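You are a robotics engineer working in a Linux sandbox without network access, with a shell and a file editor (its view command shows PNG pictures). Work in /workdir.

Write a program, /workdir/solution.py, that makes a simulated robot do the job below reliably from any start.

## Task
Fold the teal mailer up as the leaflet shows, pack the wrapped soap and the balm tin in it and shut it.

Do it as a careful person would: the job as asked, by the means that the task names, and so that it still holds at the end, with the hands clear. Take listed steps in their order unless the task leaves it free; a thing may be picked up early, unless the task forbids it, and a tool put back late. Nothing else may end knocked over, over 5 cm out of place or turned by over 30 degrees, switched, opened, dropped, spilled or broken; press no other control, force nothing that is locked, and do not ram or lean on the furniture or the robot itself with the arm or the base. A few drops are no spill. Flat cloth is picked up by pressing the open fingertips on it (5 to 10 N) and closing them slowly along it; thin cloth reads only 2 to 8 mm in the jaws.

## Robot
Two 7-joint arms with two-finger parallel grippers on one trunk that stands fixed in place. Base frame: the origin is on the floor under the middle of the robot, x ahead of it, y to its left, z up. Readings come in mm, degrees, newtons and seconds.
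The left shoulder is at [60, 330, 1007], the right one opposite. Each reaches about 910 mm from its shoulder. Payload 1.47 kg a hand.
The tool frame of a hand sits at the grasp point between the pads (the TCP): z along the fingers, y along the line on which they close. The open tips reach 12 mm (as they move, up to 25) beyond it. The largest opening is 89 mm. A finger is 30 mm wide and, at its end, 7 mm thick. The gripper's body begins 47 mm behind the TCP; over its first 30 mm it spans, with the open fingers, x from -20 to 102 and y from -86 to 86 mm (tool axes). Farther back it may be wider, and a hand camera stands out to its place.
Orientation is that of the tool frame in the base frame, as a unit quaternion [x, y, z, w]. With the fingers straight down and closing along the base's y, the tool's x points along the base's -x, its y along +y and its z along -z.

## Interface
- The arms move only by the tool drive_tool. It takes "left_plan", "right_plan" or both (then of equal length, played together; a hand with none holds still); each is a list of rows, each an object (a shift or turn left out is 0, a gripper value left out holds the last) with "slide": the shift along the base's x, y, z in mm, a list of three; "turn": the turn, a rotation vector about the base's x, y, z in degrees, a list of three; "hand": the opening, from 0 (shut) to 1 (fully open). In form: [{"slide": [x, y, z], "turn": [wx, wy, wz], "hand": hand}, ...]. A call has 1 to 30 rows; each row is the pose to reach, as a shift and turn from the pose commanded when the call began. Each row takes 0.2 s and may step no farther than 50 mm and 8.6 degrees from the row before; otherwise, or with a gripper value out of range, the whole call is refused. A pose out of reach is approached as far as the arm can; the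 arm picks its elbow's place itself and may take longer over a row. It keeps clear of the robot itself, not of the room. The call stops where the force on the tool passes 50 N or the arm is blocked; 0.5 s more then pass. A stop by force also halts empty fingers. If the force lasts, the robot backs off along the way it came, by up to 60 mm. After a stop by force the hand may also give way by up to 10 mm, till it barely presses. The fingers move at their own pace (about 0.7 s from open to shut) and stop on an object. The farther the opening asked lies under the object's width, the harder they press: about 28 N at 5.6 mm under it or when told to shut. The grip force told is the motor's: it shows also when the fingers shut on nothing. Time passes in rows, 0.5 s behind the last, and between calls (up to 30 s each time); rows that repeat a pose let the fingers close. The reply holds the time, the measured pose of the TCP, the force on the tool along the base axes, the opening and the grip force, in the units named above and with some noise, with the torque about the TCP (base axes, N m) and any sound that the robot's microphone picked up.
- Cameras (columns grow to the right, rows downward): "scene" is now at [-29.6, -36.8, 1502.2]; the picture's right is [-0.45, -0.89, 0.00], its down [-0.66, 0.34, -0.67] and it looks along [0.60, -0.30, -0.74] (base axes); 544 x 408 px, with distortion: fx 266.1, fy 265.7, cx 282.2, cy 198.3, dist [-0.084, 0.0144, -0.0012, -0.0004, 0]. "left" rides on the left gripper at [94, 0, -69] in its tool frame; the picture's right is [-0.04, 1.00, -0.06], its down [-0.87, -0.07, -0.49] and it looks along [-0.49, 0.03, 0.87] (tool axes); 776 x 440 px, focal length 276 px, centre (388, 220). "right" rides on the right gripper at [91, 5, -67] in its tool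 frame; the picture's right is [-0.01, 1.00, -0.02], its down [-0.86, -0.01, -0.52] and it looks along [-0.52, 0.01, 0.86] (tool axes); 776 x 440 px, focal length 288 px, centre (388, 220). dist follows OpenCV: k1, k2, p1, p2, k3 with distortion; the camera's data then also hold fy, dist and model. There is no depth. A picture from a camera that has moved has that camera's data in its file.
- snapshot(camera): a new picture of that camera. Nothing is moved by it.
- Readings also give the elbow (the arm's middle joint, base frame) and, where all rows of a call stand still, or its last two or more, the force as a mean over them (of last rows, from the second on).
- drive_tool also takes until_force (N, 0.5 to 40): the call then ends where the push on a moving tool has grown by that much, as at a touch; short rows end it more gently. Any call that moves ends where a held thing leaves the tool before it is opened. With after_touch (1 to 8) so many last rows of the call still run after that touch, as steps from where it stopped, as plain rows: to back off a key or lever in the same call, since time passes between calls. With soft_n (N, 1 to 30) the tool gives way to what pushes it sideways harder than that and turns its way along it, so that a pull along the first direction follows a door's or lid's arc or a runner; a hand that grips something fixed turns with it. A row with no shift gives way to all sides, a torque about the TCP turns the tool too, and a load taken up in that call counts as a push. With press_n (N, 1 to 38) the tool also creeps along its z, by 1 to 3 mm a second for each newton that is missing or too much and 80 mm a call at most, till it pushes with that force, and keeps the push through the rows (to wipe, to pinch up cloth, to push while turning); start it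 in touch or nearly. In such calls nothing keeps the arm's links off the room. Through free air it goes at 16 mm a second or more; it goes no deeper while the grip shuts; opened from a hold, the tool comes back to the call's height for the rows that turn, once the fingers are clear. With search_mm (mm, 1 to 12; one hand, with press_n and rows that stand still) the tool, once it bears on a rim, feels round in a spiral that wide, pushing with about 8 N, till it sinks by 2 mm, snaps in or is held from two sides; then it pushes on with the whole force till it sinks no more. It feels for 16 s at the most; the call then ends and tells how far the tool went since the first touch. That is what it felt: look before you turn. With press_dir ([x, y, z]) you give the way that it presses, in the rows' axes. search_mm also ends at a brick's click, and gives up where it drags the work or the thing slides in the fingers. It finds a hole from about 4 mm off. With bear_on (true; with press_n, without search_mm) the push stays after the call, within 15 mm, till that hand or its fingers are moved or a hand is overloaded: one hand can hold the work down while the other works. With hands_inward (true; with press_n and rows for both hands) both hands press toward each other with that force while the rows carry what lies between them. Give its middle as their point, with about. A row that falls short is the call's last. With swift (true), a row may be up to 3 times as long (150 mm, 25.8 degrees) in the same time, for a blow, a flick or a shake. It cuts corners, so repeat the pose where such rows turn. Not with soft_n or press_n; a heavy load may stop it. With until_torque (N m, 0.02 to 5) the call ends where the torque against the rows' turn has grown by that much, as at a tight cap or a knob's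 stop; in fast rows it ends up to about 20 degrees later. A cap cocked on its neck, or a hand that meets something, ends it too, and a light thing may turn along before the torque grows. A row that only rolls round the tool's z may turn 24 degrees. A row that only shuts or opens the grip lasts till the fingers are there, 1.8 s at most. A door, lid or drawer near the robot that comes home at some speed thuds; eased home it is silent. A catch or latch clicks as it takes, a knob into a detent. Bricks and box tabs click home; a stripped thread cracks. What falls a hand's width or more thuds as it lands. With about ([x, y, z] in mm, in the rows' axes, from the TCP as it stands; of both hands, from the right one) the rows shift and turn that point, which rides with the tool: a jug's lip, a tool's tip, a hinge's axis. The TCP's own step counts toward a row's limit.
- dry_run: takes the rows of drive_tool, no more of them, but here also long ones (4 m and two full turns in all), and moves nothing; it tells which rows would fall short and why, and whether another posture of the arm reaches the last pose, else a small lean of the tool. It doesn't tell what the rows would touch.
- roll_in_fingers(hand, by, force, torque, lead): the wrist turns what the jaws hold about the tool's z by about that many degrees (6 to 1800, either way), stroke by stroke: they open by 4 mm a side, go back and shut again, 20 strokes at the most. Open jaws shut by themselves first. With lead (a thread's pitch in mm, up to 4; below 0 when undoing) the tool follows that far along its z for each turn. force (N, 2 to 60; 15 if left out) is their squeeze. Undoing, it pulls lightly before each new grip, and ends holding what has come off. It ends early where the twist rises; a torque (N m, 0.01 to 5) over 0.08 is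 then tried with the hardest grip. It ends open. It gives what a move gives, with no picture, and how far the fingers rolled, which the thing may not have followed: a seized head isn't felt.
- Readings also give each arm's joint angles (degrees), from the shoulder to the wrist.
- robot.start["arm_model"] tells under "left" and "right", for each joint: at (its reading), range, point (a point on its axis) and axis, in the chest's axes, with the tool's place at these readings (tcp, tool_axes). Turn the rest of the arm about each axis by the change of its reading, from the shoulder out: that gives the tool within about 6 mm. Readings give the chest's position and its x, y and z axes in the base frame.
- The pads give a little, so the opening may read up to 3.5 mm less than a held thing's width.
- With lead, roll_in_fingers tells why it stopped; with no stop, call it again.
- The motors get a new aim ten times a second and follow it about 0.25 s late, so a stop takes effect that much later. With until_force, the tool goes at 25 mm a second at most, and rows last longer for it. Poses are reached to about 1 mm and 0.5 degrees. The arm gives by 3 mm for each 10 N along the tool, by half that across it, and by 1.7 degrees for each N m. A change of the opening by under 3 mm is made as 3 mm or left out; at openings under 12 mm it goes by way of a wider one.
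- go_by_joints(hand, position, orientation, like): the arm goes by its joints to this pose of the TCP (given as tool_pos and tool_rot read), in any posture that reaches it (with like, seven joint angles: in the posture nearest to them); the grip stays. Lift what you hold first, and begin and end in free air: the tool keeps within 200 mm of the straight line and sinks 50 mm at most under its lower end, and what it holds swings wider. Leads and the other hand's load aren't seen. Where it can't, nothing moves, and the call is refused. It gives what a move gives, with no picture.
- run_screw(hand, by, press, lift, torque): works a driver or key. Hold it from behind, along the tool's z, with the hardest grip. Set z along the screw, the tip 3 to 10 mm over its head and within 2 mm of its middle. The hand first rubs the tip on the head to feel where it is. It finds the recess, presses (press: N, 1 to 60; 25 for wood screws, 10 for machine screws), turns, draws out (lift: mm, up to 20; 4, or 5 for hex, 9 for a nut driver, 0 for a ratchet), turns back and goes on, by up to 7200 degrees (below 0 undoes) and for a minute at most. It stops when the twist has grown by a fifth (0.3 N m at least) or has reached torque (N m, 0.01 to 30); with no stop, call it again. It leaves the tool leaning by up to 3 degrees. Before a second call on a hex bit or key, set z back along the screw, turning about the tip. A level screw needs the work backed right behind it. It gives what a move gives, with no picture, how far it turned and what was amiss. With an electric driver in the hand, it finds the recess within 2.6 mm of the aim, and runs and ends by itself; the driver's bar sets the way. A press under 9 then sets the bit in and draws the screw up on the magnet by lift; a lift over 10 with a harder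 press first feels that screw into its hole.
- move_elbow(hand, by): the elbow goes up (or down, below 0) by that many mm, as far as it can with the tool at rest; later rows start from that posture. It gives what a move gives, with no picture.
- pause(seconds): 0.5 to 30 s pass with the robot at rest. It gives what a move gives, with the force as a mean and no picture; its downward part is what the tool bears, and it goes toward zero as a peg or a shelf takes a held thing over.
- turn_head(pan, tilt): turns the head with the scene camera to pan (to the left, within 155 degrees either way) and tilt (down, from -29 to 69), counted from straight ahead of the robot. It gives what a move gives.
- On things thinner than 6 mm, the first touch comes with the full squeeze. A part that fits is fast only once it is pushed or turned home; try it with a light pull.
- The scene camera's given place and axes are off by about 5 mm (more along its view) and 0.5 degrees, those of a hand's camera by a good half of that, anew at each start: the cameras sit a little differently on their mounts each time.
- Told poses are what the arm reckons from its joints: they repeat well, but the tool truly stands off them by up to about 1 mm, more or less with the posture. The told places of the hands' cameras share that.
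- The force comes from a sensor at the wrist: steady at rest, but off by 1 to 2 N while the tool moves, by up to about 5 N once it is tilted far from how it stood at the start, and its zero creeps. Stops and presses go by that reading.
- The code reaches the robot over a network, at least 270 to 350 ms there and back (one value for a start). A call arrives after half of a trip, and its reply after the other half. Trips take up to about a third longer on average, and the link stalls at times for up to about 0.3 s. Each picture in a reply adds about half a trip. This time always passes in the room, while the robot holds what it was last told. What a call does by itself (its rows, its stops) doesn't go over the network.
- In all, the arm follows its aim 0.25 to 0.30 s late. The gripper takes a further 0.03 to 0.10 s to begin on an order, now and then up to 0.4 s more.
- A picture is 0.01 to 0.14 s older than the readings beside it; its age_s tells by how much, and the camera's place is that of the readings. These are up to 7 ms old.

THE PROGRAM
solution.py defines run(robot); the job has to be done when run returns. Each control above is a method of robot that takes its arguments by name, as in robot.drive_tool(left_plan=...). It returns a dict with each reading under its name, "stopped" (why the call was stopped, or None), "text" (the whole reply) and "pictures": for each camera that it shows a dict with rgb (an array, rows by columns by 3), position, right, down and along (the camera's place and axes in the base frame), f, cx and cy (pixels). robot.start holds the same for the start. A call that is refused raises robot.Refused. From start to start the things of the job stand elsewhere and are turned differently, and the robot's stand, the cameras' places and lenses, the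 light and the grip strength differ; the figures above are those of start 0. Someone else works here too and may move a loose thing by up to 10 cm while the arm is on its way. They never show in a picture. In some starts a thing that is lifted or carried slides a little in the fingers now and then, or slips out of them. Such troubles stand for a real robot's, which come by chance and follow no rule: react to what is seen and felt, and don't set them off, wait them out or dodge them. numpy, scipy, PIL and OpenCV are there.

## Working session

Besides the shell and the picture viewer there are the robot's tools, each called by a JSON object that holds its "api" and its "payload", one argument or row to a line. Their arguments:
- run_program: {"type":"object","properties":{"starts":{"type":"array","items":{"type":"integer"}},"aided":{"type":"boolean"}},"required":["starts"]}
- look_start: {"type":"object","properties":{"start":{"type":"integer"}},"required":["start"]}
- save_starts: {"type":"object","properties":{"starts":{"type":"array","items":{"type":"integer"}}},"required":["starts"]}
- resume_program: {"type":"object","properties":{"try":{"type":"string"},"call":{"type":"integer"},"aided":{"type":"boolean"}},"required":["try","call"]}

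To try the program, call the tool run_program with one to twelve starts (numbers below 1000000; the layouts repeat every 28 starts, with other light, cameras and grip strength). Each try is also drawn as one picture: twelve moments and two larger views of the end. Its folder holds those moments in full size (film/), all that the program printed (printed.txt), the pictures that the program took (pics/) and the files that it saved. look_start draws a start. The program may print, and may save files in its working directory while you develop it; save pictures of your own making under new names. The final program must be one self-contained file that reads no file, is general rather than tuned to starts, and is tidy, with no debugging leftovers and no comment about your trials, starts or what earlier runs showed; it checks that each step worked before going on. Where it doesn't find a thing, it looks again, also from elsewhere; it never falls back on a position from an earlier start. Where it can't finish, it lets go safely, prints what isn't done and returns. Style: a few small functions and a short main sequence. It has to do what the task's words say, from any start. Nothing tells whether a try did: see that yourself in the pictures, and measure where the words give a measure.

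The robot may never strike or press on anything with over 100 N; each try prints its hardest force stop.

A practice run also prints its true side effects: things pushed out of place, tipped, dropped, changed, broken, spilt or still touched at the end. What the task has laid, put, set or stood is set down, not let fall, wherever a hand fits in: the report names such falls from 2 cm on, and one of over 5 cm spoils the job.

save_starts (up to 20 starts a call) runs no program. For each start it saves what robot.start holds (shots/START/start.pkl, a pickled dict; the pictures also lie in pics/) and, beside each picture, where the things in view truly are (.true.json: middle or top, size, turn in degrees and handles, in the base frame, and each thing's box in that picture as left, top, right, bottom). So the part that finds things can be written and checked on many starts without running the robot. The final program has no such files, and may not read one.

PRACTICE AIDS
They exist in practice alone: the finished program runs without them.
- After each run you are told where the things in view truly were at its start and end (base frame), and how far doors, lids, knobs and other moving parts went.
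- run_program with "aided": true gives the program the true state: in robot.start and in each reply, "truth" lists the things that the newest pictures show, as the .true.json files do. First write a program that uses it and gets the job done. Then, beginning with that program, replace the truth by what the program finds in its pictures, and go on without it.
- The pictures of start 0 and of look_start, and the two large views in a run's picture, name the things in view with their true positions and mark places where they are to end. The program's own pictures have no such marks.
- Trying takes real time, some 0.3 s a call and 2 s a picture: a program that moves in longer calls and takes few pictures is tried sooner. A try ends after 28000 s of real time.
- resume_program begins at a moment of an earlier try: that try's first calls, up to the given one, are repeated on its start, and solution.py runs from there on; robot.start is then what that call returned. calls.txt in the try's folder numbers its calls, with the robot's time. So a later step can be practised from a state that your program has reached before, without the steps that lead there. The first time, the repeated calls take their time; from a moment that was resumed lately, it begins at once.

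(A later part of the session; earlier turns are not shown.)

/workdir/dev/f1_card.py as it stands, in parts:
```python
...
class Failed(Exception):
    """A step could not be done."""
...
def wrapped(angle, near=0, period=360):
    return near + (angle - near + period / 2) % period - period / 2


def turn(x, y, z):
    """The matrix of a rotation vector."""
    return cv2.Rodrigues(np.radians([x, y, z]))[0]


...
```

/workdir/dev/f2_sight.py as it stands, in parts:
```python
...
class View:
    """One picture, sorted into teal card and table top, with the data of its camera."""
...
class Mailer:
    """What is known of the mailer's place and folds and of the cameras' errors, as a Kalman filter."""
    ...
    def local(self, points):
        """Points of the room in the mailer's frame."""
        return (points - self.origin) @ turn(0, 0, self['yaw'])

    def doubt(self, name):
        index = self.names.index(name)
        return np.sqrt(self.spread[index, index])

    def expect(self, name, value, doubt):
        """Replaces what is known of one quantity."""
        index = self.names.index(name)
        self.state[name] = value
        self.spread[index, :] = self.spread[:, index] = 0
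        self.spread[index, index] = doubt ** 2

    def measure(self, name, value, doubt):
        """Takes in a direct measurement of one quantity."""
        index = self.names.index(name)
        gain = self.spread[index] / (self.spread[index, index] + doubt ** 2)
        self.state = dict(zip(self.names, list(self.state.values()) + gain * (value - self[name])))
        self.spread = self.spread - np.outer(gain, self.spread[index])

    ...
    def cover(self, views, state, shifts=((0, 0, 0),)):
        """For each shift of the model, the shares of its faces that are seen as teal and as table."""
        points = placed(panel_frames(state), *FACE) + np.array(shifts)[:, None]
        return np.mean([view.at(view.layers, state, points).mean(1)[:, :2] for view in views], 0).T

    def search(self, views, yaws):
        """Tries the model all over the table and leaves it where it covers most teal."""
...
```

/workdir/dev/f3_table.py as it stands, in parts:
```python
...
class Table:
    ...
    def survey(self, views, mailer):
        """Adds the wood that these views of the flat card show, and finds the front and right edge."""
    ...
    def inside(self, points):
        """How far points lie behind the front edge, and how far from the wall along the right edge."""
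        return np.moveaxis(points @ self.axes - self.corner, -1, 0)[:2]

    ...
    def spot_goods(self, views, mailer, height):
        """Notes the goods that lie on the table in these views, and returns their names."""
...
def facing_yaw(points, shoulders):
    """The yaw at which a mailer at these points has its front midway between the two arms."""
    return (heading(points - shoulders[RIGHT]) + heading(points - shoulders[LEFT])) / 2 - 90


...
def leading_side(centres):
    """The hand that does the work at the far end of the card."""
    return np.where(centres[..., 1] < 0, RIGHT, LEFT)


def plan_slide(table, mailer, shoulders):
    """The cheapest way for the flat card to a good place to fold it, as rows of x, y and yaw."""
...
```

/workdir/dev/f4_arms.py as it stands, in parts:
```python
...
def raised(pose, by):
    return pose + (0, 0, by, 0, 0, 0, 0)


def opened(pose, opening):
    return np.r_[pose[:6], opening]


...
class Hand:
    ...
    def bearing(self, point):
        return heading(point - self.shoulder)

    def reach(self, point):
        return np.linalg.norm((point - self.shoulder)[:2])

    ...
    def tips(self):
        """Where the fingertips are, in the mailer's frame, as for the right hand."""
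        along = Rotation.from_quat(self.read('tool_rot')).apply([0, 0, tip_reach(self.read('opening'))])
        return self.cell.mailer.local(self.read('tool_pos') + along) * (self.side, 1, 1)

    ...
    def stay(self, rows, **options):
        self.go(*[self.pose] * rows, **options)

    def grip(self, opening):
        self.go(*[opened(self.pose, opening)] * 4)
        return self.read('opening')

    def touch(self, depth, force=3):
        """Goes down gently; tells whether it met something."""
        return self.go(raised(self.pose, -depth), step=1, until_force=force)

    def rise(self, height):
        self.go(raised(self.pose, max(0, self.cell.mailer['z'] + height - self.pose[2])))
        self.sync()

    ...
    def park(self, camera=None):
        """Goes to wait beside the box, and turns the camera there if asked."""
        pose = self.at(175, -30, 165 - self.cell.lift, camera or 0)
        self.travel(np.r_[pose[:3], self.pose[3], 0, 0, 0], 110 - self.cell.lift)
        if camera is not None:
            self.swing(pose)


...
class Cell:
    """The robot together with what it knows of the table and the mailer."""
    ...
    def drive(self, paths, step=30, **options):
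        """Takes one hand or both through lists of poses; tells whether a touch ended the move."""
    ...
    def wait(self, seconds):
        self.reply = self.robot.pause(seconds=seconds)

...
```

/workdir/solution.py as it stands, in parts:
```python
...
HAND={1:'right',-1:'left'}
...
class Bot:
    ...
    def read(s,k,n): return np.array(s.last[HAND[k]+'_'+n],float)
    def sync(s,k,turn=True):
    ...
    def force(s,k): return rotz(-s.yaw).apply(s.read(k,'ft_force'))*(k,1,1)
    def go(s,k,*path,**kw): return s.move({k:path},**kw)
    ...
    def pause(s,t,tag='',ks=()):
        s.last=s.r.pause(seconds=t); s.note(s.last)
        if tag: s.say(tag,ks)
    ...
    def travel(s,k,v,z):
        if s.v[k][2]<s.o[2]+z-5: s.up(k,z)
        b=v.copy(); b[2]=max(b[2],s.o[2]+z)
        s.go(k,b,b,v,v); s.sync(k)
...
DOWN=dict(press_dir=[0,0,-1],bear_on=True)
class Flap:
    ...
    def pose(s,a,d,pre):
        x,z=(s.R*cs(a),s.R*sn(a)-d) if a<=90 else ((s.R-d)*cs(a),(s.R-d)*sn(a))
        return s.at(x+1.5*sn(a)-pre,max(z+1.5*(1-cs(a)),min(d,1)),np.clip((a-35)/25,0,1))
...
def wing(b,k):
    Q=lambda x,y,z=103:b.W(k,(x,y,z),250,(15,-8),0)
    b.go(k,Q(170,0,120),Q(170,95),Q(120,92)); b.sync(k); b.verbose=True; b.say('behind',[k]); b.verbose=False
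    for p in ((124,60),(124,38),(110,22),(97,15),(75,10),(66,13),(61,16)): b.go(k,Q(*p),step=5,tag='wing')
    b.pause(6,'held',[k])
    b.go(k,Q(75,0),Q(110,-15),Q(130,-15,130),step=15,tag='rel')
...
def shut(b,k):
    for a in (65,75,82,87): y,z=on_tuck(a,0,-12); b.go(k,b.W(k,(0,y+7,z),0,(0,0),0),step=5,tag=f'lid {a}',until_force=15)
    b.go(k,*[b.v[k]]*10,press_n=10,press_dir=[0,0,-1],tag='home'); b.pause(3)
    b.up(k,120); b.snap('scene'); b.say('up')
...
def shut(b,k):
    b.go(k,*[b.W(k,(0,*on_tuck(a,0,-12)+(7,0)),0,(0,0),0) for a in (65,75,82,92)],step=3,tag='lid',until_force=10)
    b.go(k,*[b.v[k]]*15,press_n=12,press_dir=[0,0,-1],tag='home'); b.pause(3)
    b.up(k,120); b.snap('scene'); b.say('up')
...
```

```bash
cd /workdir && cat > dev/f5_fold.py <<'E'


# ---------------------------------------------------------------- laying the flat card ready

def standby_pose(hand, from_wall=150):
    """A place above the hand's side of the flat card, from which its camera looks down on it."""
    mailer, table = hand.cell.mailer, hand.cell.table
    point = mailer.origin + turn(0, 0, mailer['yaw']) @ PIVOT + table.axes @ (0, -240 * hand.side, 170)
    point += table.axes[:, 1] * max(0, from_wall - table.inside(point)[1])
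    point += table.axes[:, 0] * (np.clip(hand.reach(point), 450, 590) - hand.reach(point))
    return np.r_[point, hand.bearing(point), 0, 0, 0]


def look_at_table(cell):
    views = cell.look()
    cell.table.survey(views, cell.mailer)
    cell.table.spot_goods(views, cell.mailer, cell.mailer['z'])


def find_card(cell):
    """Finds the flat card, turning the head if need be, and maps the table around it."""
    views = [View(camera, picture) for camera, picture in cell.robot.start['pictures'].items()]
    for pan in (0, -40, 40, None):
        cell.mailer = Mailer()
        cell.mailer.search(views, np.arange(-270, 90, 12))
        if cell.mailer.fit(views) > 200 and cell.mailer.cover(views, cell.mailer.state)[1] < 0.1:
            cell.table.survey(views, cell.mailer)
            cell.table.spot_goods(views, cell.mailer, cell.mailer['z'])
            return True
        if pan is not None:
            cell.robot.turn_head(pan=pan, tilt=52)
            views = [cell.view(camera) for camera in ('scene', 'left', 'right')]
    return False


def calibrate(cell):
    """Looks again with both hands turned round and feels the card, which tells the cameras' errors."""
    left, right = cell.hands[LEFT], cell.hands[RIGHT]
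    away = cell.table.axes[:, 1] * max(0, 220 - cell.table.inside(right.pose[:3])[1])
    unwind = np.clip(right.bearing(right.pose[:3]) - right.pose[3], -30, 30)
    cell.drive({left: [opened(left.pose, 0)], right: [opened(right.pose + np.r_[away, unwind, 0, 0, 0], 0)]})
    left.swing(standby_pose(left))
    right.swing(standby_pose(right, from_wall=260))
    look_at_table(cell)
    hand = cell.hands[int(leading_side(cell.mailer.origin))]
    cell.hands[-hand.side].travel(standby_pose(cell.hands[-hand.side]), 170)
    hand.travel(np.r_[cell.mailer.origin + (0, 0, 18), hand.bearing(cell.mailer.origin), 0, 0, 0], 100)
    felt = hand.touch(32)
    if felt:
        hand.stay(4, press_n=3, press_dir=DOWN)
        cell.mailer.measure('z', cell.mailer['z'] + hand.tips()[2] - THICK, 0.3)
    hand.travel(standby_pose(hand), 100)
    look_at_table(cell)
    return felt


def slide_poses(hand, way):
    """The poses of a hand whose open fingertips ride on the side flap on its own side of the card."""
    flap = hand.side * np.sign(-sin(way[len(way) // 2, 2]) or 1)
    points = np.c_[way[:, :2] + 122 * flap * np.c_[cos(way[:, 2]), sin(way[:, 2])], [hand.cell.mailer['z']] * len(way)]
    middle = len(way) // 2
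    cameras = way[:, 2] - way[middle, 2] + wrapped(way[middle, 2], hand.bearing(points[middle]) + 20 * hand.side, 180)
    return np.c_[points, cameras, [(0, 0, 82)] * len(way)]


def slide_stroke(cell, way):
    hand = min(cell.hands.values(), key=lambda hand: max(abs(hand.reach(pose[:3]) - 500) for pose in slide_poses(hand, way)))
    poses = slide_poses(hand, way)
    cell.hands[-hand.side].travel(standby_pose(cell.hands[-hand.side]), 170)
    hand.travel(np.r_[raised(poses[0], 110)[:3], hand.pose[3:6], 82], 110)
    hand.swing(raised(poses[0], 110))
    hand.travel(raised(poses[0], 10), 10)
    hand.touch(14)
    hand.stay(4, press_n=14, press_dir=DOWN, bear_on=True)
    hand.go(*(hand.pose + poses - poses[0]), press_n=14, press_dir=DOWN, bear_on=True)
    hand.stay(5, press_n=1, press_dir=DOWN, soft_n=1)
    hand.rise(110)
    hand.swing(np.r_[hand.pose[:3], hand.bearing(hand.pose[:3]), 0, 0, 0])
    hand.travel(standby_pose(hand), 110)


def lay_ready(cell):
    """Slides the flat card, stroke by stroke, to where both hands can work on it."""
    for _ in range(10):
        way = plan_slide(cell.table, cell.mailer, cell.shoulders)
        if np.linalg.norm(way[-1, :2] - way[0, :2]) < 13 and abs(way[-1, 2] - way[0, 2]) < 5:
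            return True
        slide_stroke(cell, ndimage.uniform_filter1d(np.r_[way[:1], way[:20], way[:20][-1:]], 3, 0, mode='nearest'))
        look_at_table(cell)
    return False


# ---------------------------------------------------------------- holding the work

def hold_down(hand, x, y, camera, lean):
    """Pins the card to the table with the shut fingers."""
    hand.park(camera)
    hand.travel(hand.at(x, y, 18, camera, lean), 100)
    if not hand.touch(22):
        raise Failed('no card under the holding hand')
    hand.holding = 'down'
    hand.stay(10, press_n=35, press_dir=DOWN, bear_on=True, soft_n=2)
    hand.stay(3, press_n=35, press_dir=DOWN, bear_on=True)


def hold_ears(hand):
    """Pinches the tips of the two ears on its side and draws them down, so that both walls stand upright."""
    if hand.holding == 'ears':
        return

    def at(x, z, opening):
        return hand.at(x, -z * sin(5), z, FORWARD, (0, -5), opening)

    hand.park(FORWARD)
    hand.travel(at(97, 70, 24), 110)
    hand.go(at(97, 24, 24), step=6, until_force=12)
    hand.go(*[at(97, 23, 0)] * 4)
    hand.holding = 'ears'
    if not 1.5 < hand.read('opening') < 6:
        raise Failed('the ears are not between the fingers')
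    hand.go(at(90, 23, 0), step=3)
    hand.go(at(90, 4, 0), step=1.5, until_force=8)
    hand.cell.mailer.expect('front', 89, 3)
    hand.cell.mailer.expect('back', 89, 3)


def hold_wall(hand, y, z):
    """Grips the finished side wall."""
    if hand.holding == 'wall':
        return

    def at(height, opening):
        return hand.at(89.5, y - (height - z) * sin(8), height, FORWARD, (0, -8), opening)

    hand.park(FORWARD)
    hand.travel(at(80, 30), 100)
    hand.go(at(z, 30), step=6, until_force=8)
    hand.holding = 'wall'
    if not 6 < hand.grip(0) < 14:
        raise Failed('the side wall is not between the fingers')


def carry(hand, lift, shift=(0, 0), yaw=0):
    """Moves the box that this hand grips: to a height above the table, and by a shift and a turn."""
    cell, mailer = hand.cell, hand.cell.mailer
    change = np.r_[shift, lift - cell.lift]
    point = mailer.origin + change + turn(0, 0, yaw) @ (hand.pose[:3] - mailer.origin)
    hand.go(np.r_[point, hand.pose[3] + yaw, turn(0, 0, yaw)[:2, :2] @ hand.pose[4:6], hand.pose[6]], step=6)
    for name, by in zip(('x', 'y', 'z', 'yaw'), (*change, yaw)):
        mailer.state[name] += by
    cell.lift = lift


def let_go(hand):
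    """Ends whatever hold the hand has, with the work standing on the table, and withdraws."""
    if hand.holding == 'down':
        hand.stay(8, press_n=1, press_dir=DOWN, soft_n=1)
    elif hand.holding in ('ears', 'wall'):
        if hand.cell.lift:
            carry(hand, 0)
        hand.holding = None
        hand.grip(22)
    hand.holding = None
    hand.park()


# ---------------------------------------------------------------- folding the tray

class Flap:
    """The poses of a shut hand that pushes a flap round its crease, with a finger's narrow side."""

    def __init__(self, hand, crease, outward, length, camera, lean=(0, 0)):
        self.hand, self.crease, self.outward = hand, np.r_[crease, 0], np.r_[outward, 0]
        self.length, self.camera, self.lean = length, camera, np.array(lean)

    def at(self, out, z, leaning=0):
        return self.hand.at(*self.crease + (out + 15) * self.outward + (0, 0, z), self.camera, self.lean * leaning)

    def pushing(self, angle, overlap, preload):
        """The fingertip reaches by overlap past the flap's edge, and is aimed by preload into it."""
        if angle <= 90:
            out, z = self.length * cos(angle), self.length * sin(angle) - overlap
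        else:
            out, z = (self.length - overlap) * cos(angle), (self.length - overlap) * sin(angle)
        z = max(z + THICK / 2 * (1 - cos(angle)), min(overlap, 1))
        return self.at(out + THICK / 2 * sin(angle) - preload, z, np.clip((angle - 35) / 25, 0, 1))

    def swing(self, start, end, overlap, preload=2):
        angles = np.linspace(start, end, int(abs(end - start) / 3) + 2)
        self.hand.go(*[self.pushing(a, overlap, np.interp(a, (15, 50), (preload, 2))) for a in angles])

    def pry(self, force, angle):
        """Presses on the edge of the flat flap and lifts it by friction, so that it keeps a slight rise."""
        hand, inward = self.hand, self.at(0, 0) - self.at(1, 0)
        hand.travel(self.at(self.length + 8, 6), 80)
        hand.touch(12, force=2)
        gap = 8
        for _ in range(4):
            missing = force - hand.force() @ self.outward
            if missing > 1:
                hand.go(hand.pose, hand.pose + inward * (gap + 0.5 * missing), step=1, press_n=3, press_dir=DOWN, bear_on=True)
            gap = 0
        start = hand.pose - self.pushing(0, 0, 0)
        hand.go(*[start + self.pushing(a, 0, 0) for a in np.linspace(0, angle, 27)[1:]])
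        hand.cell.wait(3)
        hand.go(self.at(self.length + 14, self.length * sin(angle / 2)), self.at(self.length + 14, 8), step=10)
        hand.sync()
        hand.go(self.at(self.length + 5, 1), step=3)


def fold_front(cell, lead):
    holder, worker = cell.hands[lead], cell.hands[-lead]
    worker.park(FORWARD - 5)
    hold_down(holder, 35, 0, BACKWARD, (22, 12))
    cell.look()
    flap = Flap(worker, (22, -HALF_WIDTH), (0, -1), 58.2, FORWARD - 5)
    flap.pry(12, 24)
    flap.swing(1, 90, 7, preload=6)
    flap.swing(93, 138, 12, preload=0)
    cell.wait(8)
    worker.go(flap.at(3, 50), flap.at(45, 50), step=10)
    worker.park()
    let_go(holder)
    cell.look(('front', (82, 60, 35, 5)))
    return cell.mailer['front'] > 70


def raise_back(cell, lead):
    """Lifts the back wall with the lid on it half way, by the far edge of a wing."""
    holder, worker = cell.hands[-lead], cell.hands[lead]
    worker.park(75)
    hold_down(holder, 35, 25, 255, (15, -10))
    cell.look()
    flap = Flap(worker, (104, HALF_WIDTH), (0, 1), 153, 75, (15, 0))
    flap.pry(8, 34)
    flap.swing(1, 88, 5, preload=6)
    cell.wait(3)
    worker.go(*[flap.pushing(a, 5, 0) for a in range(80, 39, -10)], flap.at(165, 85), step=25)
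    worker.go(worker.at(190, 200, 110, 75))
    worker.park()
    let_go(holder)
    cell.look(('back', (38, 20, 5, 60, 80)), ('lid', (4,)))
    return cell.mailer['back'] > 25


def fold_back(cell, lead):
    holder, worker = cell.hands[-lead], cell.hands[lead]
    worker.park(75)
    hold_down(holder, 185, 0, 240, (12, -4))
    cell.look()
    flap = Flap(worker, (104, HALF_WIDTH), (0, 1), 153, 75, (15, 0))
    worker.go(worker.at(190, 215, 80, 75), flap.at(160, 50))
    worker.sync()
    flap.swing(36, 144, 32)
    cell.wait(8)
    worker.go(*[flap.pushing(a, 32, 0) for a in range(140, 59, -10)], worker.at(190, 140, 110, 75), step=25)
    worker.park()
    cell.look(('back', (81, 60, 38)))
    return cell.mailer['back'] > 70


def fold_ear(hand, end):
    """Pushes the back (end=1) or front (end=-1) ear well past square, so that it stays turned in."""
    camera, lean = (-15, (28, -26)) if end > 0 else (OUTWARD, (15, 0))

    def at(x, y, z=30):
        return hand.at(x, end * y, z, camera, lean)

    hand.go(at(172, 88, 70), at(156, 88), at(136, 88))
    hand.sync()
    hand.go(at(136, 70), at(133, 52), at(121, 37), at(105, 26), step=7)
    hand.go(at(88, 23), at(80, 26), at(75, 29), step=4)
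    hand.cell.wait(5)
    hand.go(at(95, 15), at(140, 10, 38), at(175, 10, 75), step=20)


def hold_aloft(cell, side):
    """Lifts the box by the ears of one side, and turns it to face the robot."""
    holder, mailer = cell.hands[side], cell.mailer
    if holder.holding != 'ears':
        let_go(cell.hands[-side])
        holder.park(FORWARD)
        cell.look()
        hold_ears(holder)
    nearest = min(hand.reach(mailer.origin) for hand in cell.hands.values())
    shift = turn(0, 0, mailer['yaw']) @ (0, np.clip(470 - nearest, 0, 60), 0)
    carry(holder, 45, shift[:2], facing_yaw(mailer.origin + shift, cell.shoulders) - mailer['yaw'])


def fold_ears(cell, side, aloft):
    holder, worker = cell.hands[-side], cell.hands[side]
    if aloft:
        hold_aloft(cell, -side)
    elif holder.holding != 'down':
        hold_down(holder, 185, 0, 240, (12, -4))
    worker.park(OUTWARD)
    cell.look()
    fold_ear(worker, 1)
    fold_ear(worker, -1)
    ears = [('back ear', side), ('front ear', side)]
    cell.look(*[(ear, (80, 45, 5)) for ear in ears])
    worker.park()
    return min(cell.mailer[ear] for ear in ears) > 60


def raise_side(cell, side):
    """Bends the outer wall up; the box is held aloft so that a finger gets under the flap."""
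    worker = cell.hands[side]
    hold_aloft(cell, -side)
    worker.park(255)
    cell.look()

    def at(angle, radius, overlap):
        return worker.at(HALF_LENGTH + 15 + radius * cos(angle), -8, radius * sin(angle) - overlap, 255)

    worker.travel(at(0, 135, 10), 75)
    worker.go(at(0, 119, 10), step=2)
    worker.go(*[at(a, 118, np.interp(a, (0, 45, 90), (10, 12, 18))) for a in range(2, 107, 2)])
    cell.wait(3)
    worker.go(*[at(a, 125, 18) for a in range(100, 39, -10)], at(40, 145, 0), step=25)
    worker.park()
    cell.look((('outer', side), (49, 25, 0)), (('top', side), (17,)), (('inner', side), (1,)))
    return cell.mailer['outer', side] > 35


def roll_inner_wall(hand):
    """Tips the inner wall over the ears with a finger's back, then pinches it down against them."""
    def at(x, z, opening=45):
        return hand.at(x, -8 - z * sin(4), z, FORWARD, (0, -4), opening)

    def on_inner_wall(angle):
        top = min(90, 0.65 * angle)
        return (HALF_LENGTH - 7 * sin(top) - 38 * sin(angle) + THICK / 2 * cos(angle),
                61 + 7 * cos(top) + 38 * cos(angle) + THICK / 2 * sin(angle))

    hand.travel(at(185, 90, 0), 125)
    hand.go(at(150, 100, 0), at(120, 106, 0), at(125, 108), at(125, 108), step=8)
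    hand.go(*[at(x + 29, z) for x, z in map(on_inner_wall, range(0, 91, 15))], step=5)
    hand.go(*[at((x + 97) / 2, z, 97 - x) for x, z in map(on_inner_wall, range(105, 151, 15))], step=4)
    hand.go(at(82, 10, 31), step=3)
    hand.go(at(84, 10, 24), at(86, 10, 17), at(88, 10, 10), *[at(89, 10, 0)] * 3)
    hand.go(*[at(89.5, 10, 12.5)] * 3)
    hand.go(*[at(89.5, 10, 24)] * 3, at(89.5, 75, 24))
    hand.go(*[at(87, 75, 0)] * 3, at(87, 70, 0))


def lock_side(cell, side, other_done):
    """Rolls the inner wall in and presses on its top till the tabs click into the floor."""
    holder, worker = cell.hands[-side], cell.hands[side]
    if other_done:
        hold_wall(holder, -8, 25)
        let_go(worker)
    else:
        hold_ears(holder)
        carry(holder, 0)
    worker.park(FORWARD)
    cell.look()
    cell.clicks = 0
    roll_inner_wall(worker)
    if worker.touch(14):
        worker.stay(6, press_n=8, press_dir=DOWN, bear_on=True)
        worker.stay(6, press_n=16, press_dir=DOWN)
    worker.park()
    locked = cell.clicks >= 2
    for panel, sprung in (('outer', 50), ('top', 50), ('inner', 50)):
        cell.mailer.expect((panel, side), 90 if locked else sprung, 0.01 if locked else 20)
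    cell.look()
    return locked
E
cat > dev/f7_run.py <<'E'


# ---------------------------------------------------------------- the job

def clear_hands(cell):
    """Takes the working hand out of the way first, then the holding one."""
    for hand in sorted(cell.hands.values(), key=lambda hand: hand.holding is not None):
        let_go(hand)


def attempt(cell, step, *arguments):
    """Runs a step until its own check passes, three times at the most."""
    for _ in range(3):
        try:
            if step(cell, *arguments):
                return True
            clear_hands(cell)
        except (Failed, cell.robot.Refused) as trouble:
            print(f'{step.__name__}: {trouble}')
            clear_hands(cell)
    return False


def steps(cell):
    yield 'find the mailer', find_card
    yield 'measure the table', calibrate
    yield 'lay the card ready', lay_ready
    lead = int(leading_side(cell.mailer.origin))
    yield 'fold the front wall', fold_front, lead
    yield 'raise the back wall', raise_back, lead
    yield 'fold the back wall', fold_back, lead
    for side in (lead, -lead):
        yield f'turn in the {HAND[side]} ears', fold_ears, side, side != lead
    for side in (-lead, lead):
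        yield f'raise the {HAND[side]} outer wall', raise_side, side
    for side in (lead, -lead):
        yield f'lock the {HAND[side]} inner wall', lock_side, side, side != lead


def run(robot):
    cell = Cell(robot)
    for what, step, *arguments in steps(cell):
        if not attempt(cell, step, *arguments):
            print(f'Not done: could not {what}, so the mailer is not packed and shut.')
            return
    print('The mailer is folded, packed and shut.')
E
cat > dev/f9_debug.py <<'E'


# ================================================================ DEV ONLY
import pickle, sys, traceback, base64, zlib
LOG = open('log.txt', 'w'); TRUTH = {}; FRESH = set(); CALLS = [0]; CELL = [None]
def log(*a, show=False):
    s = ' '.join(str(x) for x in a).replace(', ', ','); LOG.write(s + '\n'); LOG.flush()
    if show: print(s)
def r1(v, n=1): return (np.round(v, n) + 0.0).tolist() if n else np.round(v).astype(int).tolist()
def note(r):
    FRESH.clear(); tr = r.get('truth') or []
    for t in (tr.get('things', []) if isinstance(tr, dict) else tr): TRUTH[t['name']] = t; FRESH.add(t['name'])
def angles():
    ab = lambda n: ''.join(w[0] for w in n.split()[2:])
    return ' '.join(f"{ab(n)}={TRUTH[n]['now']:.0f}" for n in sorted(FRESH) if 'now' in TRUTH[n] and n.startswith('teal') and abs(TRUTH[n]['now']) >= 2.5 and abs(TRUTH[n]['now'] - 90) > 2.5)
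def off():
    if 'teal mailer' not in FRESH: return ''
    t = TRUTH['teal mailer']; m = CELL[0].mailer
    return f"D{r1(m.local(np.array(t['centre']) - (0, 0, 1.5)), 0)} {wrapped(t['yaw'] - m['yaw']):.0f}" + (f" t{t['tilt']:.0f}" if t['tilt'] else '')
class Spy:
    def __init__(s, robot): s.r = robot; s.start = robot.start; s.Refused = robot.Refused; note(robot.start)
    def __getattr__(s, name):
        def call(**kw):
            r = getattr(s.r, name)(**kw); CALLS[0] += 1; note(r); c = CELL[0]
            if name == 'snapshot' or c is None: return r
            c.reply = r
            fs = [f for f in traceback.extract_stack() if f.name not in ('call', 'drive', 'go', 'stay', 'wait')]
            where = '/'.join(f'{f.name}:{f.lineno}' if i else f.name for i, f in enumerate(fs[-2:]))
            odd = [l for l in r['text'].split('\n') if not l.startswith(('left_', 'right_', 'chest', 'head', 'clock', 'left joints', 'right joints', 'stops so far', 'hardest press')) and 'changed by as much' not in l and 'push stays' not in l] + [l for l in r['text'].split('\n') if l.startswith('heard')]
            hs = [h for h in c.hands.values() if h.name + '_plan' in kw or kw.get('hand') == h.name]
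            log(f"#{CALLS[0]} {r['clock']:.0f}s {where}", *[f"{h.name[0]}{r1(h.tips())} F{r1(h.force())} o{h.read('opening'):.0f} q{r1(h.read('joint angles'), 0)}" for h in hs], angles(), off())
            if odd and 'went by' not in odd[0]: log(f'  !#{CALLS[0]} {where}', ' | '.join(dict.fromkeys(odd))[:170], show=not odd[0].startswith('heard: click'))
            return r
        return call
_look = Cell.look
def look(self, *creases):
    pickle.dump((self.mailer.state, self.mailer.spread, creases, {h.name: h.holding for h in self.hands.values()}), open(f'look{CALLS[0]:03d}.pkl', 'wb'))
    n = CALLS[0]
    try:
        views = _look(self, *creases); return views
    finally:
        m = self.mailer
        log(f'  look{n}', r1([m['x'], m['y'], m['z'], m['yaw']]), '+-', r1([m.doubt(k) for k in ('x', 'y', 'yaw')]), ' '.join(f"{k if isinstance(k, str) else k[0] + HAND[k[1]][0].upper()}={m[k]:.0f}" for k in PANELS if k != 'floor' and m.doubt(k) > .02), '|', angles(), off())
Cell.look = look
_view = Cell.view
def view(self, camera):
    old = set(FRESH) if camera != 'scene' else set(); v = _view(self, camera); FRESH.update(old); return v
Cell.view = view
def run(robot):
    spy = Spy(robot); first = 0
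    if SAVED:
        S = pickle.loads(zlib.decompress(base64.b64decode(SAVED))); first = S['index']; CALLS[0] = S['calls']
        spy.start = {**S['start'], **spy.pause(seconds=0.5)}
    cell = CELL[0] = Cell(spy)
    if SAVED:
        cell.mailer.state, cell.mailer.spread = S['mailer']; cell.lift = S['lift']; cell.lead = S.get('lead')
        cell.table.__dict__.update(S['table']); cell.table.goods = {n: Item(*i) for n, i in S['goods'].items()}
        for k, h in cell.hands.items(): h.pose, h.holding = S['hands'][k]
    for i, (what, step, *arguments) in enumerate(steps(cell)):
        if i < first: continue
        pickle.dump(dict(index=i, calls=CALLS[0], start={k: spy.start[k] for k in ('arm_model', 'chest position')}, mailer=(cell.mailer.state, cell.mailer.spread), lift=cell.lift, lead=getattr(cell, 'lead', None),
                         table={k: v for k, v in cell.table.__dict__.items() if k not in ('spots', 'goods')}, goods={n: tuple(v) for n, v in cell.table.goods.items()},
                         hands={k: (h.pose, h.holding) for k, h in cell.hands.items()}), open(f'step{i}.pkl', 'wb'))
        if i >= LAST: break
        log(f'== {i} {what} call {CALLS[0]}')
        def checked(*a):
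            ok = step(*a)
            if not ok: log(f'CHECK FAILED {i} {what} #{CALLS[0]}', angles(), off(), show=True)
            return ok
        checked.__name__ = f'{i} {step.__name__}'
        if STRICT:
            try: ok = checked(cell, *arguments)
            except (Failed, robot.Refused) as e: log(f'FAILED {i} {what} #{CALLS[0]}', str(e)[:150], show=True); ok = False
        else: ok = attempt(cell, checked, *arguments)
        if not ok: break
    else: i = 'ALL'
    log('END', i, f'#{CALLS[0]}', angles(), off(), show=True)
E
cat > mk.py <<'E'
# usage: mk.py [final] [last=N] [strict=0] [from=RUN:STEP]
import sys,glob,pickle,zlib,base64
o=dict(a.split('=') for a in sys.argv[1:] if '=' in a)
s=''.join(open(f).read() for f in sorted(glob.glob('/workdir/dev/f[1-8]_*.py')))
if 'final' not in sys.argv:
    saved=''
    if 'from' in o:
        r,i=o['from'].split(':'); f=glob.glob(f'/workdir/runs/{r}_*/step{i}.pkl')[0]; b=open(f,'rb').read()
        saved=base64.b64encode(zlib.compress(b)).decode(); print('resume',f.split('/')[-2],'call',pickle.loads(b)['calls'])
    s+=open('/workdir/dev/f9_debug.py').read()+f"LAST={o.get('last',99)}; STRICT={o.get('strict',1)}; SAVED={saved!r}\n"
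compile(s,'solution','exec'); open('/workdir/solution.py','w').write(s); print(s.count('\n'),'lines')
E
python3 mk.py last=5; grep -h "heard" runs/047*/calls.txt | head -3; head -5 runs/047*/calls.txt | cut -c1-150
```

```text
1233 lines
1 3.6 s go_by_joints
2 5.2 s go_by_joints
3 5.5 s snapshot
4 8.3 s drive_tool
5 10.3 s drive_tool
```

{"api": "run_program", "payload": {
  "starts": [13,19,21],
  "aided": true
}}

```text
start 13: the program ran to its end; ended at 151 s after 68 calls; force stops 0; side effects: gift box left side is still touched; picture: runs/065_start13/film.png
truly, at the start (base frame, mm): teal mailer middle [489.0, -284.0, 735.0], turned 19.0 degrees; wrapped soap middle [454.0, -496.0, 743.0], turned -10.0 degrees; teal mailer inside top [488.0, -280.0, 736.0], turned 19.0 degrees; balm tin middle [591.0, -544.0, 742.0], turned -35.0 degrees; teal mailer tuck flap middle [409.0, -46.0, 735.0], turned to -0.0 degrees (shut 90.0, open 0.0); scrap tin middle [381.0, 55.0, 747.0], turned -86.0 degrees; teal mailer right lid wing middle [533.0, -89.0, 735.0], turned to 0.0 degrees (shut 90.0, open 0.0); teal mailer lid middle [435.0, -122.0, 735.0], turned to -0.0 degrees (shut 90.0, open 0.0); knurled top nut middle [425.0, 255.0, 870.0], turned -90.0 degrees; chrome handle middle [392.0, 255.0, 853.0], turned -90.0 degrees; teal mailer right back ear middle [571.0, -167.0, 735.0], turned to 0.0 degrees (shut 90.0, open 0.0); teal mailer back wall middle [462.0, -202.0, 735.0], turned to -0.0 degrees (shut 90.0, open 0.0); teal mailer left lid wing middle [336.0, -155.0, 735.0], turned to 0.0 degrees (shut 90.0, open 0.0); chrome dome middle [425.0, 255.0, 826.0], turned -90.0 degrees; teal mailer left front ear middle [407.0, -401.0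, 735.0], turned to -0.0 degrees (shut 90.0, open 0.0); teal mailer left back ear middle [353.0, -240.0, 735.0], turned to 0.0 degrees (shut 90.0, open 0.0)
truly, at the end (base frame, mm): teal mailer middle [419.0, -225.0, 735.0], turned -68.0 degrees; wrapped soap middle [454.0, -496.0, 743.0], turned -10.0 degrees; teal mailer inside top [423.0, -224.0, 736.0], turned -68.0 degrees; balm tin middle [591.0, -544.0, 742.0], turned -35.0 degrees; teal mailer left outer wall middle [373.0, -111.0, 735.0], turned to -0.0 degrees (shut 90.0, open 0.0); teal mailer left wall top middle [361.0, -80.0, 735.0], turned to 0.1 degrees (shut 90.0, open 0.0); teal mailer left inner wall middle [349.0, -50.0, 735.0], turned to -0.0 degrees (shut 90.0, open 0.0); teal mailer left back ear middle [455.0, -87.0, 735.0], turned to 0.0 degrees (shut 90.0, open 0.0); teal mailer left front ear middle [298.0, -150.0, 735.0], turned to 0.0 degrees (shut 90.0, open 0.0); teal mailer back wall middle [499.0, -193.0, 735.0], turned to 0.0 degrees (shut 90.0, open 0.0); teal mailer front wall middle [340.0, -257.0, 735.0], turned to 0.0 degrees (shut 90.0, open 0.0); teal mailer left lid wing middle [540.0, -65.0, 735.0], turned to 0.0 degrees (shut 90.0, open 0.0); scrap tin middle [382.0, 60.0, 747.0], turned -87.0 degrees; teal mailer right inner wall middle [489.0, -400.0, 735.0], turned to 0.0 degrees (shut 90.0, open 0.0); teal mailer right wall top middle [477.0, -370.0, 735.0], turned to -0.0 degrees (shut 90.0, open 0.0); teal mailer lid middle [578.0, -162.0, 735.0], turned to 0.0 degrees (shut 90.0, open 0.0)
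truly, parts that move: teal mailer tuck flap turns from 90 (shut) to 0 (open) degrees: -0 at the start, -0 to -0 on the way, 0 at the end; teal mailer right lid wing turns from 90 (shut) to 0 (open) degrees: 0 at the start, 0 to 0 on the way, 0 at the end; teal mailer lid turns from 90 (shut) to 0 (open) degrees: -0 at the start, -0 to -0 on the way, 0 at the end; teal mailer right back ear turns from 90 (shut) to 0 (open) degrees: 0 at the start, 0 to 0 on the way, 0 at the end; teal mailer back wall turns from 90 (shut) to 0 (open) degrees: -0 at the start, -0 to -0 on the way, 0 at the end; teal mailer left lid wing turns from 90 (shut) to 0 (open) degrees: 0 at the start, 0 to 0 on the way, 0 at the end; teal mailer left front ear turns from 90 (shut) to 0 (open) degrees: -0 at the start, -0 to -0 on the way, 0 at the end; teal mailer left back ear turns from 90 (shut) to 0 (open) degrees: 0 at the start, 0 to 0 on the way, 0 at the end
  !#23 lay_ready/slide_stroke:817 stopped in row 5 (right hand): the held thing left the tool; the commanded pose is now the measured one
  !#38 lay_ready/slide_stroke:817 stopped in row 5 (right hand): the held thing left the tool; the commanded pose is now the measured one
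  !#53 lay_ready/slide_stroke:817 stopped in row 5 (right hand): the held thing left the tool; the commanded pose is now the measured one
  !#67 lay_ready/slide_stroke:816 stopped in row 7 (left hand): the held thing left the tool; the commanded pose is now the measured one
FAILED 2 lay the card ready #67 row 1 steps farther than a row can; nothing moved
END 2 #67  D[13,16,1] -1

start 19: the program ran to its end; ended at 84 s after 38 calls; force stops 0; side effects: gift box right side is still touched; picture: runs/065_start19/film.png
truly, at the start (base frame, mm): teal mailer middle [498.0, -192.0, 737.0], turned 165.0 degrees; wrapped soap middle [504.0, -565.0, 745.0], turned 164.0 degrees; teal mailer inside top [497.0, -196.0, 739.0], turned 165.0 degrees; balm tin middle [644.0, -545.0, 744.0], turned 26.0 degrees; teal mailer right lid wing middle [353.0, -330.0, 737.0], turned to 0.0 degrees (shut 90.0, open 0.0); teal mailer tuck flap middle [432.0, -434.0, 737.0], turned to -0.0 degrees (shut 90.0, open 0.0); teal mailer lid middle [454.0, -356.0, 737.0], turned to -0.0 degrees (shut 90.0, open 0.0); teal mailer right back ear middle [365.0, -243.0, 737.0], turned to 0.0 degrees (shut 90.0, open 0.0); teal mailer back wall middle [476.0, -275.0, 737.0], turned to -0.0 degrees (shut 90.0, open 0.0); scrap tin middle [454.0, 66.0, 750.0], turned -45.0 degrees; knurled top nut middle [454.0, 257.0, 872.0], turned -82.0 degrees; teal mailer right front ear middle [410.0, -80.0, 737.0], turned to -0.0 degrees (shut 90.0, open 0.0); chrome handle middle [422.0, 253.0, 856.0], turned -82.0 degrees; teal mailer front wall middle [521.0, -109.0, 737.0], turned to 0.0 degrees (shut 90.0, open 0.0); teal mailer left lid wing middle [553.0, -384.0, 737.0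], turned to 0.0 degrees (shut 90.0, open 0.0); teal mailer right outer wall middle [380.0, -159.0, 737.0], turned to -0.0 degrees (shut 90.0, open 0.0)
truly, at the end (base frame, mm): teal mailer middle [523.0, -181.0, 737.0], turned -151.0 degrees; wrapped soap middle [504.0, -565.0, 745.0], turned 164.0 degrees; teal mailer inside top [525.0, -184.0, 739.0], turned -151.0 degrees; teal mailer right outer wall middle [415.0, -241.0, 737.0], turned to -0.0 degrees (shut 90.0, open 0.0); teal mailer right wall top middle [387.0, -257.0, 737.0], turned to 0.2 degrees (shut 90.0, open 0.0); teal mailer right inner wall middle [359.0, -273.0, 737.0], turned to 0.0 degrees (shut 90.0, open 0.0); teal mailer right back ear middle [464.0, -311.0, 737.0], turned to 0.0 degrees (shut 90.0, open 0.0); teal mailer right front ear middle [381.0, -163.0, 737.0], turned to 0.0 degrees (shut 90.0, open 0.0); teal mailer back wall middle [565.0, -256.0, 737.0], turned to 0.0 degrees (shut 90.0, open 0.0); teal mailer front wall middle [481.0, -106.0, 737.0], turned to 0.0 degrees (shut 90.0, open 0.0); teal mailer right lid wing middle [516.0, -381.0, 737.0], turned to 0.0 degrees (shut 90.0, open 0.0); scrap tin middle [454.0, 66.0, 750.0], turned -45.0 degrees; teal mailer lid middle [606.0, -330.0, 737.0], turned to -0.0 degrees (shut 90.0, open 0.0); teal mailer left front ear middle [581.0, -51.0, 737.0], turned to 0.0 degrees (shut 90.0, open 0.0); teal mailer left outer wall middle [630.0, -121.0, 737.0], turned to 0.0 degrees (shut 90.0, open 0.0); teal mailer left back ear middle [664.0, -199.0, 737.0], turned to 0.0 degrees (shut 90.0, open 0.0)
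truly, parts that move: teal mailer right lid wing turns from 90 (shut) to 0 (open) degrees: 0 at the start, 0 to 0 on the way, 0 at the end; teal mailer tuck flap turns from 90 (shut) to 0 (open) degrees: -0 at the start, -0 to -0 on the way, -0 at the end; teal mailer lid turns from 90 (shut) to 0 (open) degrees: -0 at the start, -0 to -0 on the way, -0 at the end; teal mailer right back ear turns from 90 (shut) to 0 (open) degrees: 0 at the start, 0 to 0 on the way, 0 at the end; teal mailer back wall turns from 90 (shut) to 0 (open) degrees: -0 at the start, -0 to -0 on the way, 0 at the end; teal mailer right front ear turns from 90 (shut) to 0 (open) degrees: -0 at the start, -0 to -0 on the way, 0 at the end; teal mailer front wall turns from 90 (shut) to 0 (open) degrees: 0 at the start, 0 to 0.1 on the way, 0 at the end; teal mailer left lid wing turns from 90 (shut) to 0 (open) degrees: 0 at the start, 0 to 0 on the way, 0 at the end
  !#23 lay_ready/slide_stroke:817 stopped in row 5 (right hand): the held thing left the tool; the commanded pose is now the measured one
  !#37 lay_ready/slide_stroke:816 stopped in row 11 (right hand): the held thing left the tool; the commanded pose is now the measured one
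FAILED 2 lay the card ready #37 row 1 steps farther than a row can; nothing moved
END 2 #37  D[7,8,0] 18

start 21: the program ran to its end; ended at 51 s after 23 calls; force stops 0; side effects: gift box left side is still touched; picture: runs/065_start21/film.png
truly, at the start (base frame, mm): teal mailer middle [562.0, 138.0, 735.0], turned -34.0 degrees; wrapped soap middle [809.0, -56.0, 743.0], turned 170.0 degrees; teal mailer inside top [564.0, 141.0, 737.0], turned -34.0 degrees; balm tin middle [606.0, -74.0, 742.0], turned -16.0 degrees; teal mailer left wall top middle [433.0, 225.0, 735.0], turned to 0.0 degrees (shut 90.0, open 0.0); teal mailer left inner wall middle [406.0, 244.0, 735.0], turned to 0.0 degrees (shut 90.0, open 0.0); teal mailer left outer wall middle [460.0, 207.0, 735.0], turned to -0.0 degrees (shut 90.0, open 0.0); teal mailer left front ear middle [420.0, 132.0, 735.0], turned to -0.0 degrees (shut 90.0, open 0.0); teal mailer left back ear middle [515.0, 273.0, 735.0], turned to 0.0 degrees (shut 90.0, open 0.0); teal mailer front wall middle [514.0, 67.0, 735.0], turned to 0.0 degrees (shut 90.0, open 0.0); teal mailer back wall middle [611.0, 209.0, 735.0], turned to -0.0 degrees (shut 90.0, open 0.0); teal mailer left lid wing middle [573.0, 338.0, 735.0], turned to 0.0 degrees (shut 90.0, open 0.0); teal mailer right front ear middle [610.0, 3.0, 735.0], turned to -0.0 degrees (shut 90.0, open 0.0); scrap tin middle [407.0, 440.0, 748.0], turned -82.0 degrees; teal mailer lid middle [658.0, 279.0, 735.0], turned to -0.0 degrees (shut 90.0, open 0.0); teal mailer right outer wall middle [664.0, 69.0, 735.0], turned to -0.0 degrees (shut 90.0, open 0.0)
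truly, at the end (base frame, mm): teal mailer middle [588.0, 134.0, 735.0], turned -36.0 degrees; wrapped soap middle [809.0, -56.0, 743.0], turned 170.0 degrees; teal mailer inside top [591.0, 137.0, 737.0], turned -36.0 degrees; balm tin middle [606.0, -74.0, 742.0], turned -16.0 degrees; teal mailer left outer wall middle [489.0, 207.0, 735.0], turned to -0.0 degrees (shut 90.0, open 0.0); teal mailer left wall top middle [463.0, 226.0, 735.0], turned to 0.2 degrees (shut 90.0, open 0.0); teal mailer left inner wall middle [436.0, 245.0, 735.0], turned to 0.0 degrees (shut 90.0, open 0.0); teal mailer left back ear middle [546.0, 270.0, 735.0], turned to 0.0 degrees (shut 90.0, open 0.0); teal mailer left front ear middle [446.0, 133.0, 735.0], turned to 0.0 degrees (shut 90.0, open 0.0); teal mailer back wall middle [639.0, 203.0, 735.0], turned to 0.0 degrees (shut 90.0, open 0.0); teal mailer front wall middle [538.0, 65.0, 735.0], turned to 0.0 degrees (shut 90.0, open 0.0); teal mailer left lid wing middle [606.0, 333.0, 735.0], turned to 0.0 degrees (shut 90.0, open 0.0); teal mailer lid middle [689.0, 271.0, 735.0], turned to 0.0 degrees (shut 90.0, open 0.0); teal mailer right front ear middle [631.0, -2.0, 735.0], turned to 0.0 degrees (shut 90.0, open 0.0); scrap tin middle [407.0, 440.0, 748.0], turned -82.0 degrees; teal mailer right outer wall middle [687.0, 61.0, 735.0], turned to 0.0 degrees (shut 90.0, open 0.0)
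truly, parts that move: teal mailer left wall top turns from 90 (shut) to 0 (open) degrees: 0 at the start, 0 to 0.2 on the way, 0.2 at the end; teal mailer left inner wall turns from 90 (shut) to 0 (open) degrees: 0 at the start, 0 to 0 on the way, 0 at the end; teal mailer left outer wall turns from 90 (shut) to 0 (open) degrees: -0 at the start, -0 to -0 on the way, -0 at the end; teal mailer left front ear turns from 90 (shut) to 0 (open) degrees: -0 at the start, -0 to -0 on the way, 0 at the end; teal mailer left back ear turns from 90 (shut) to 0 (open) degrees: 0 at the start, 0 to 0 on the way, 0 at the end; teal mailer front wall turns from 90 (shut) to 0 (open) degrees: 0 at the start, 0 to 0 on the way, 0 at the end; teal mailer back wall turns from 90 (shut) to 0 (open) degrees: -0 at the start, -0 to -0 on the way, 0 at the end; teal mailer left lid wing turns from 90 (shut) to 0 (open) degrees: 0 at the start, 0 to 0 on the way, 0 at the end
  !#22 lay_ready/slide_stroke:816 stopped in row 8 (left hand): the held thing left the tool; the commanded pose is now the measured one
FAILED 2 lay the card ready #22 row 1 steps farther than a row can; nothing moved
END 2 #22  D[24,12,-1] -2
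```

```bash
cd /workdir/dev && wc -l f*.py steps.py mk.py && cat f1_card.py f2_sight.py
```

```text
  146 f1_card.py
  199 f2_sight.py
  155 f3_table.py
  241 f4_arms.py
  368 f5_fold.py
   46 f7_run.py
   77 f9_debug.py
  207 steps.py
 1439 totalwc: mk.py: No such file or directory
```

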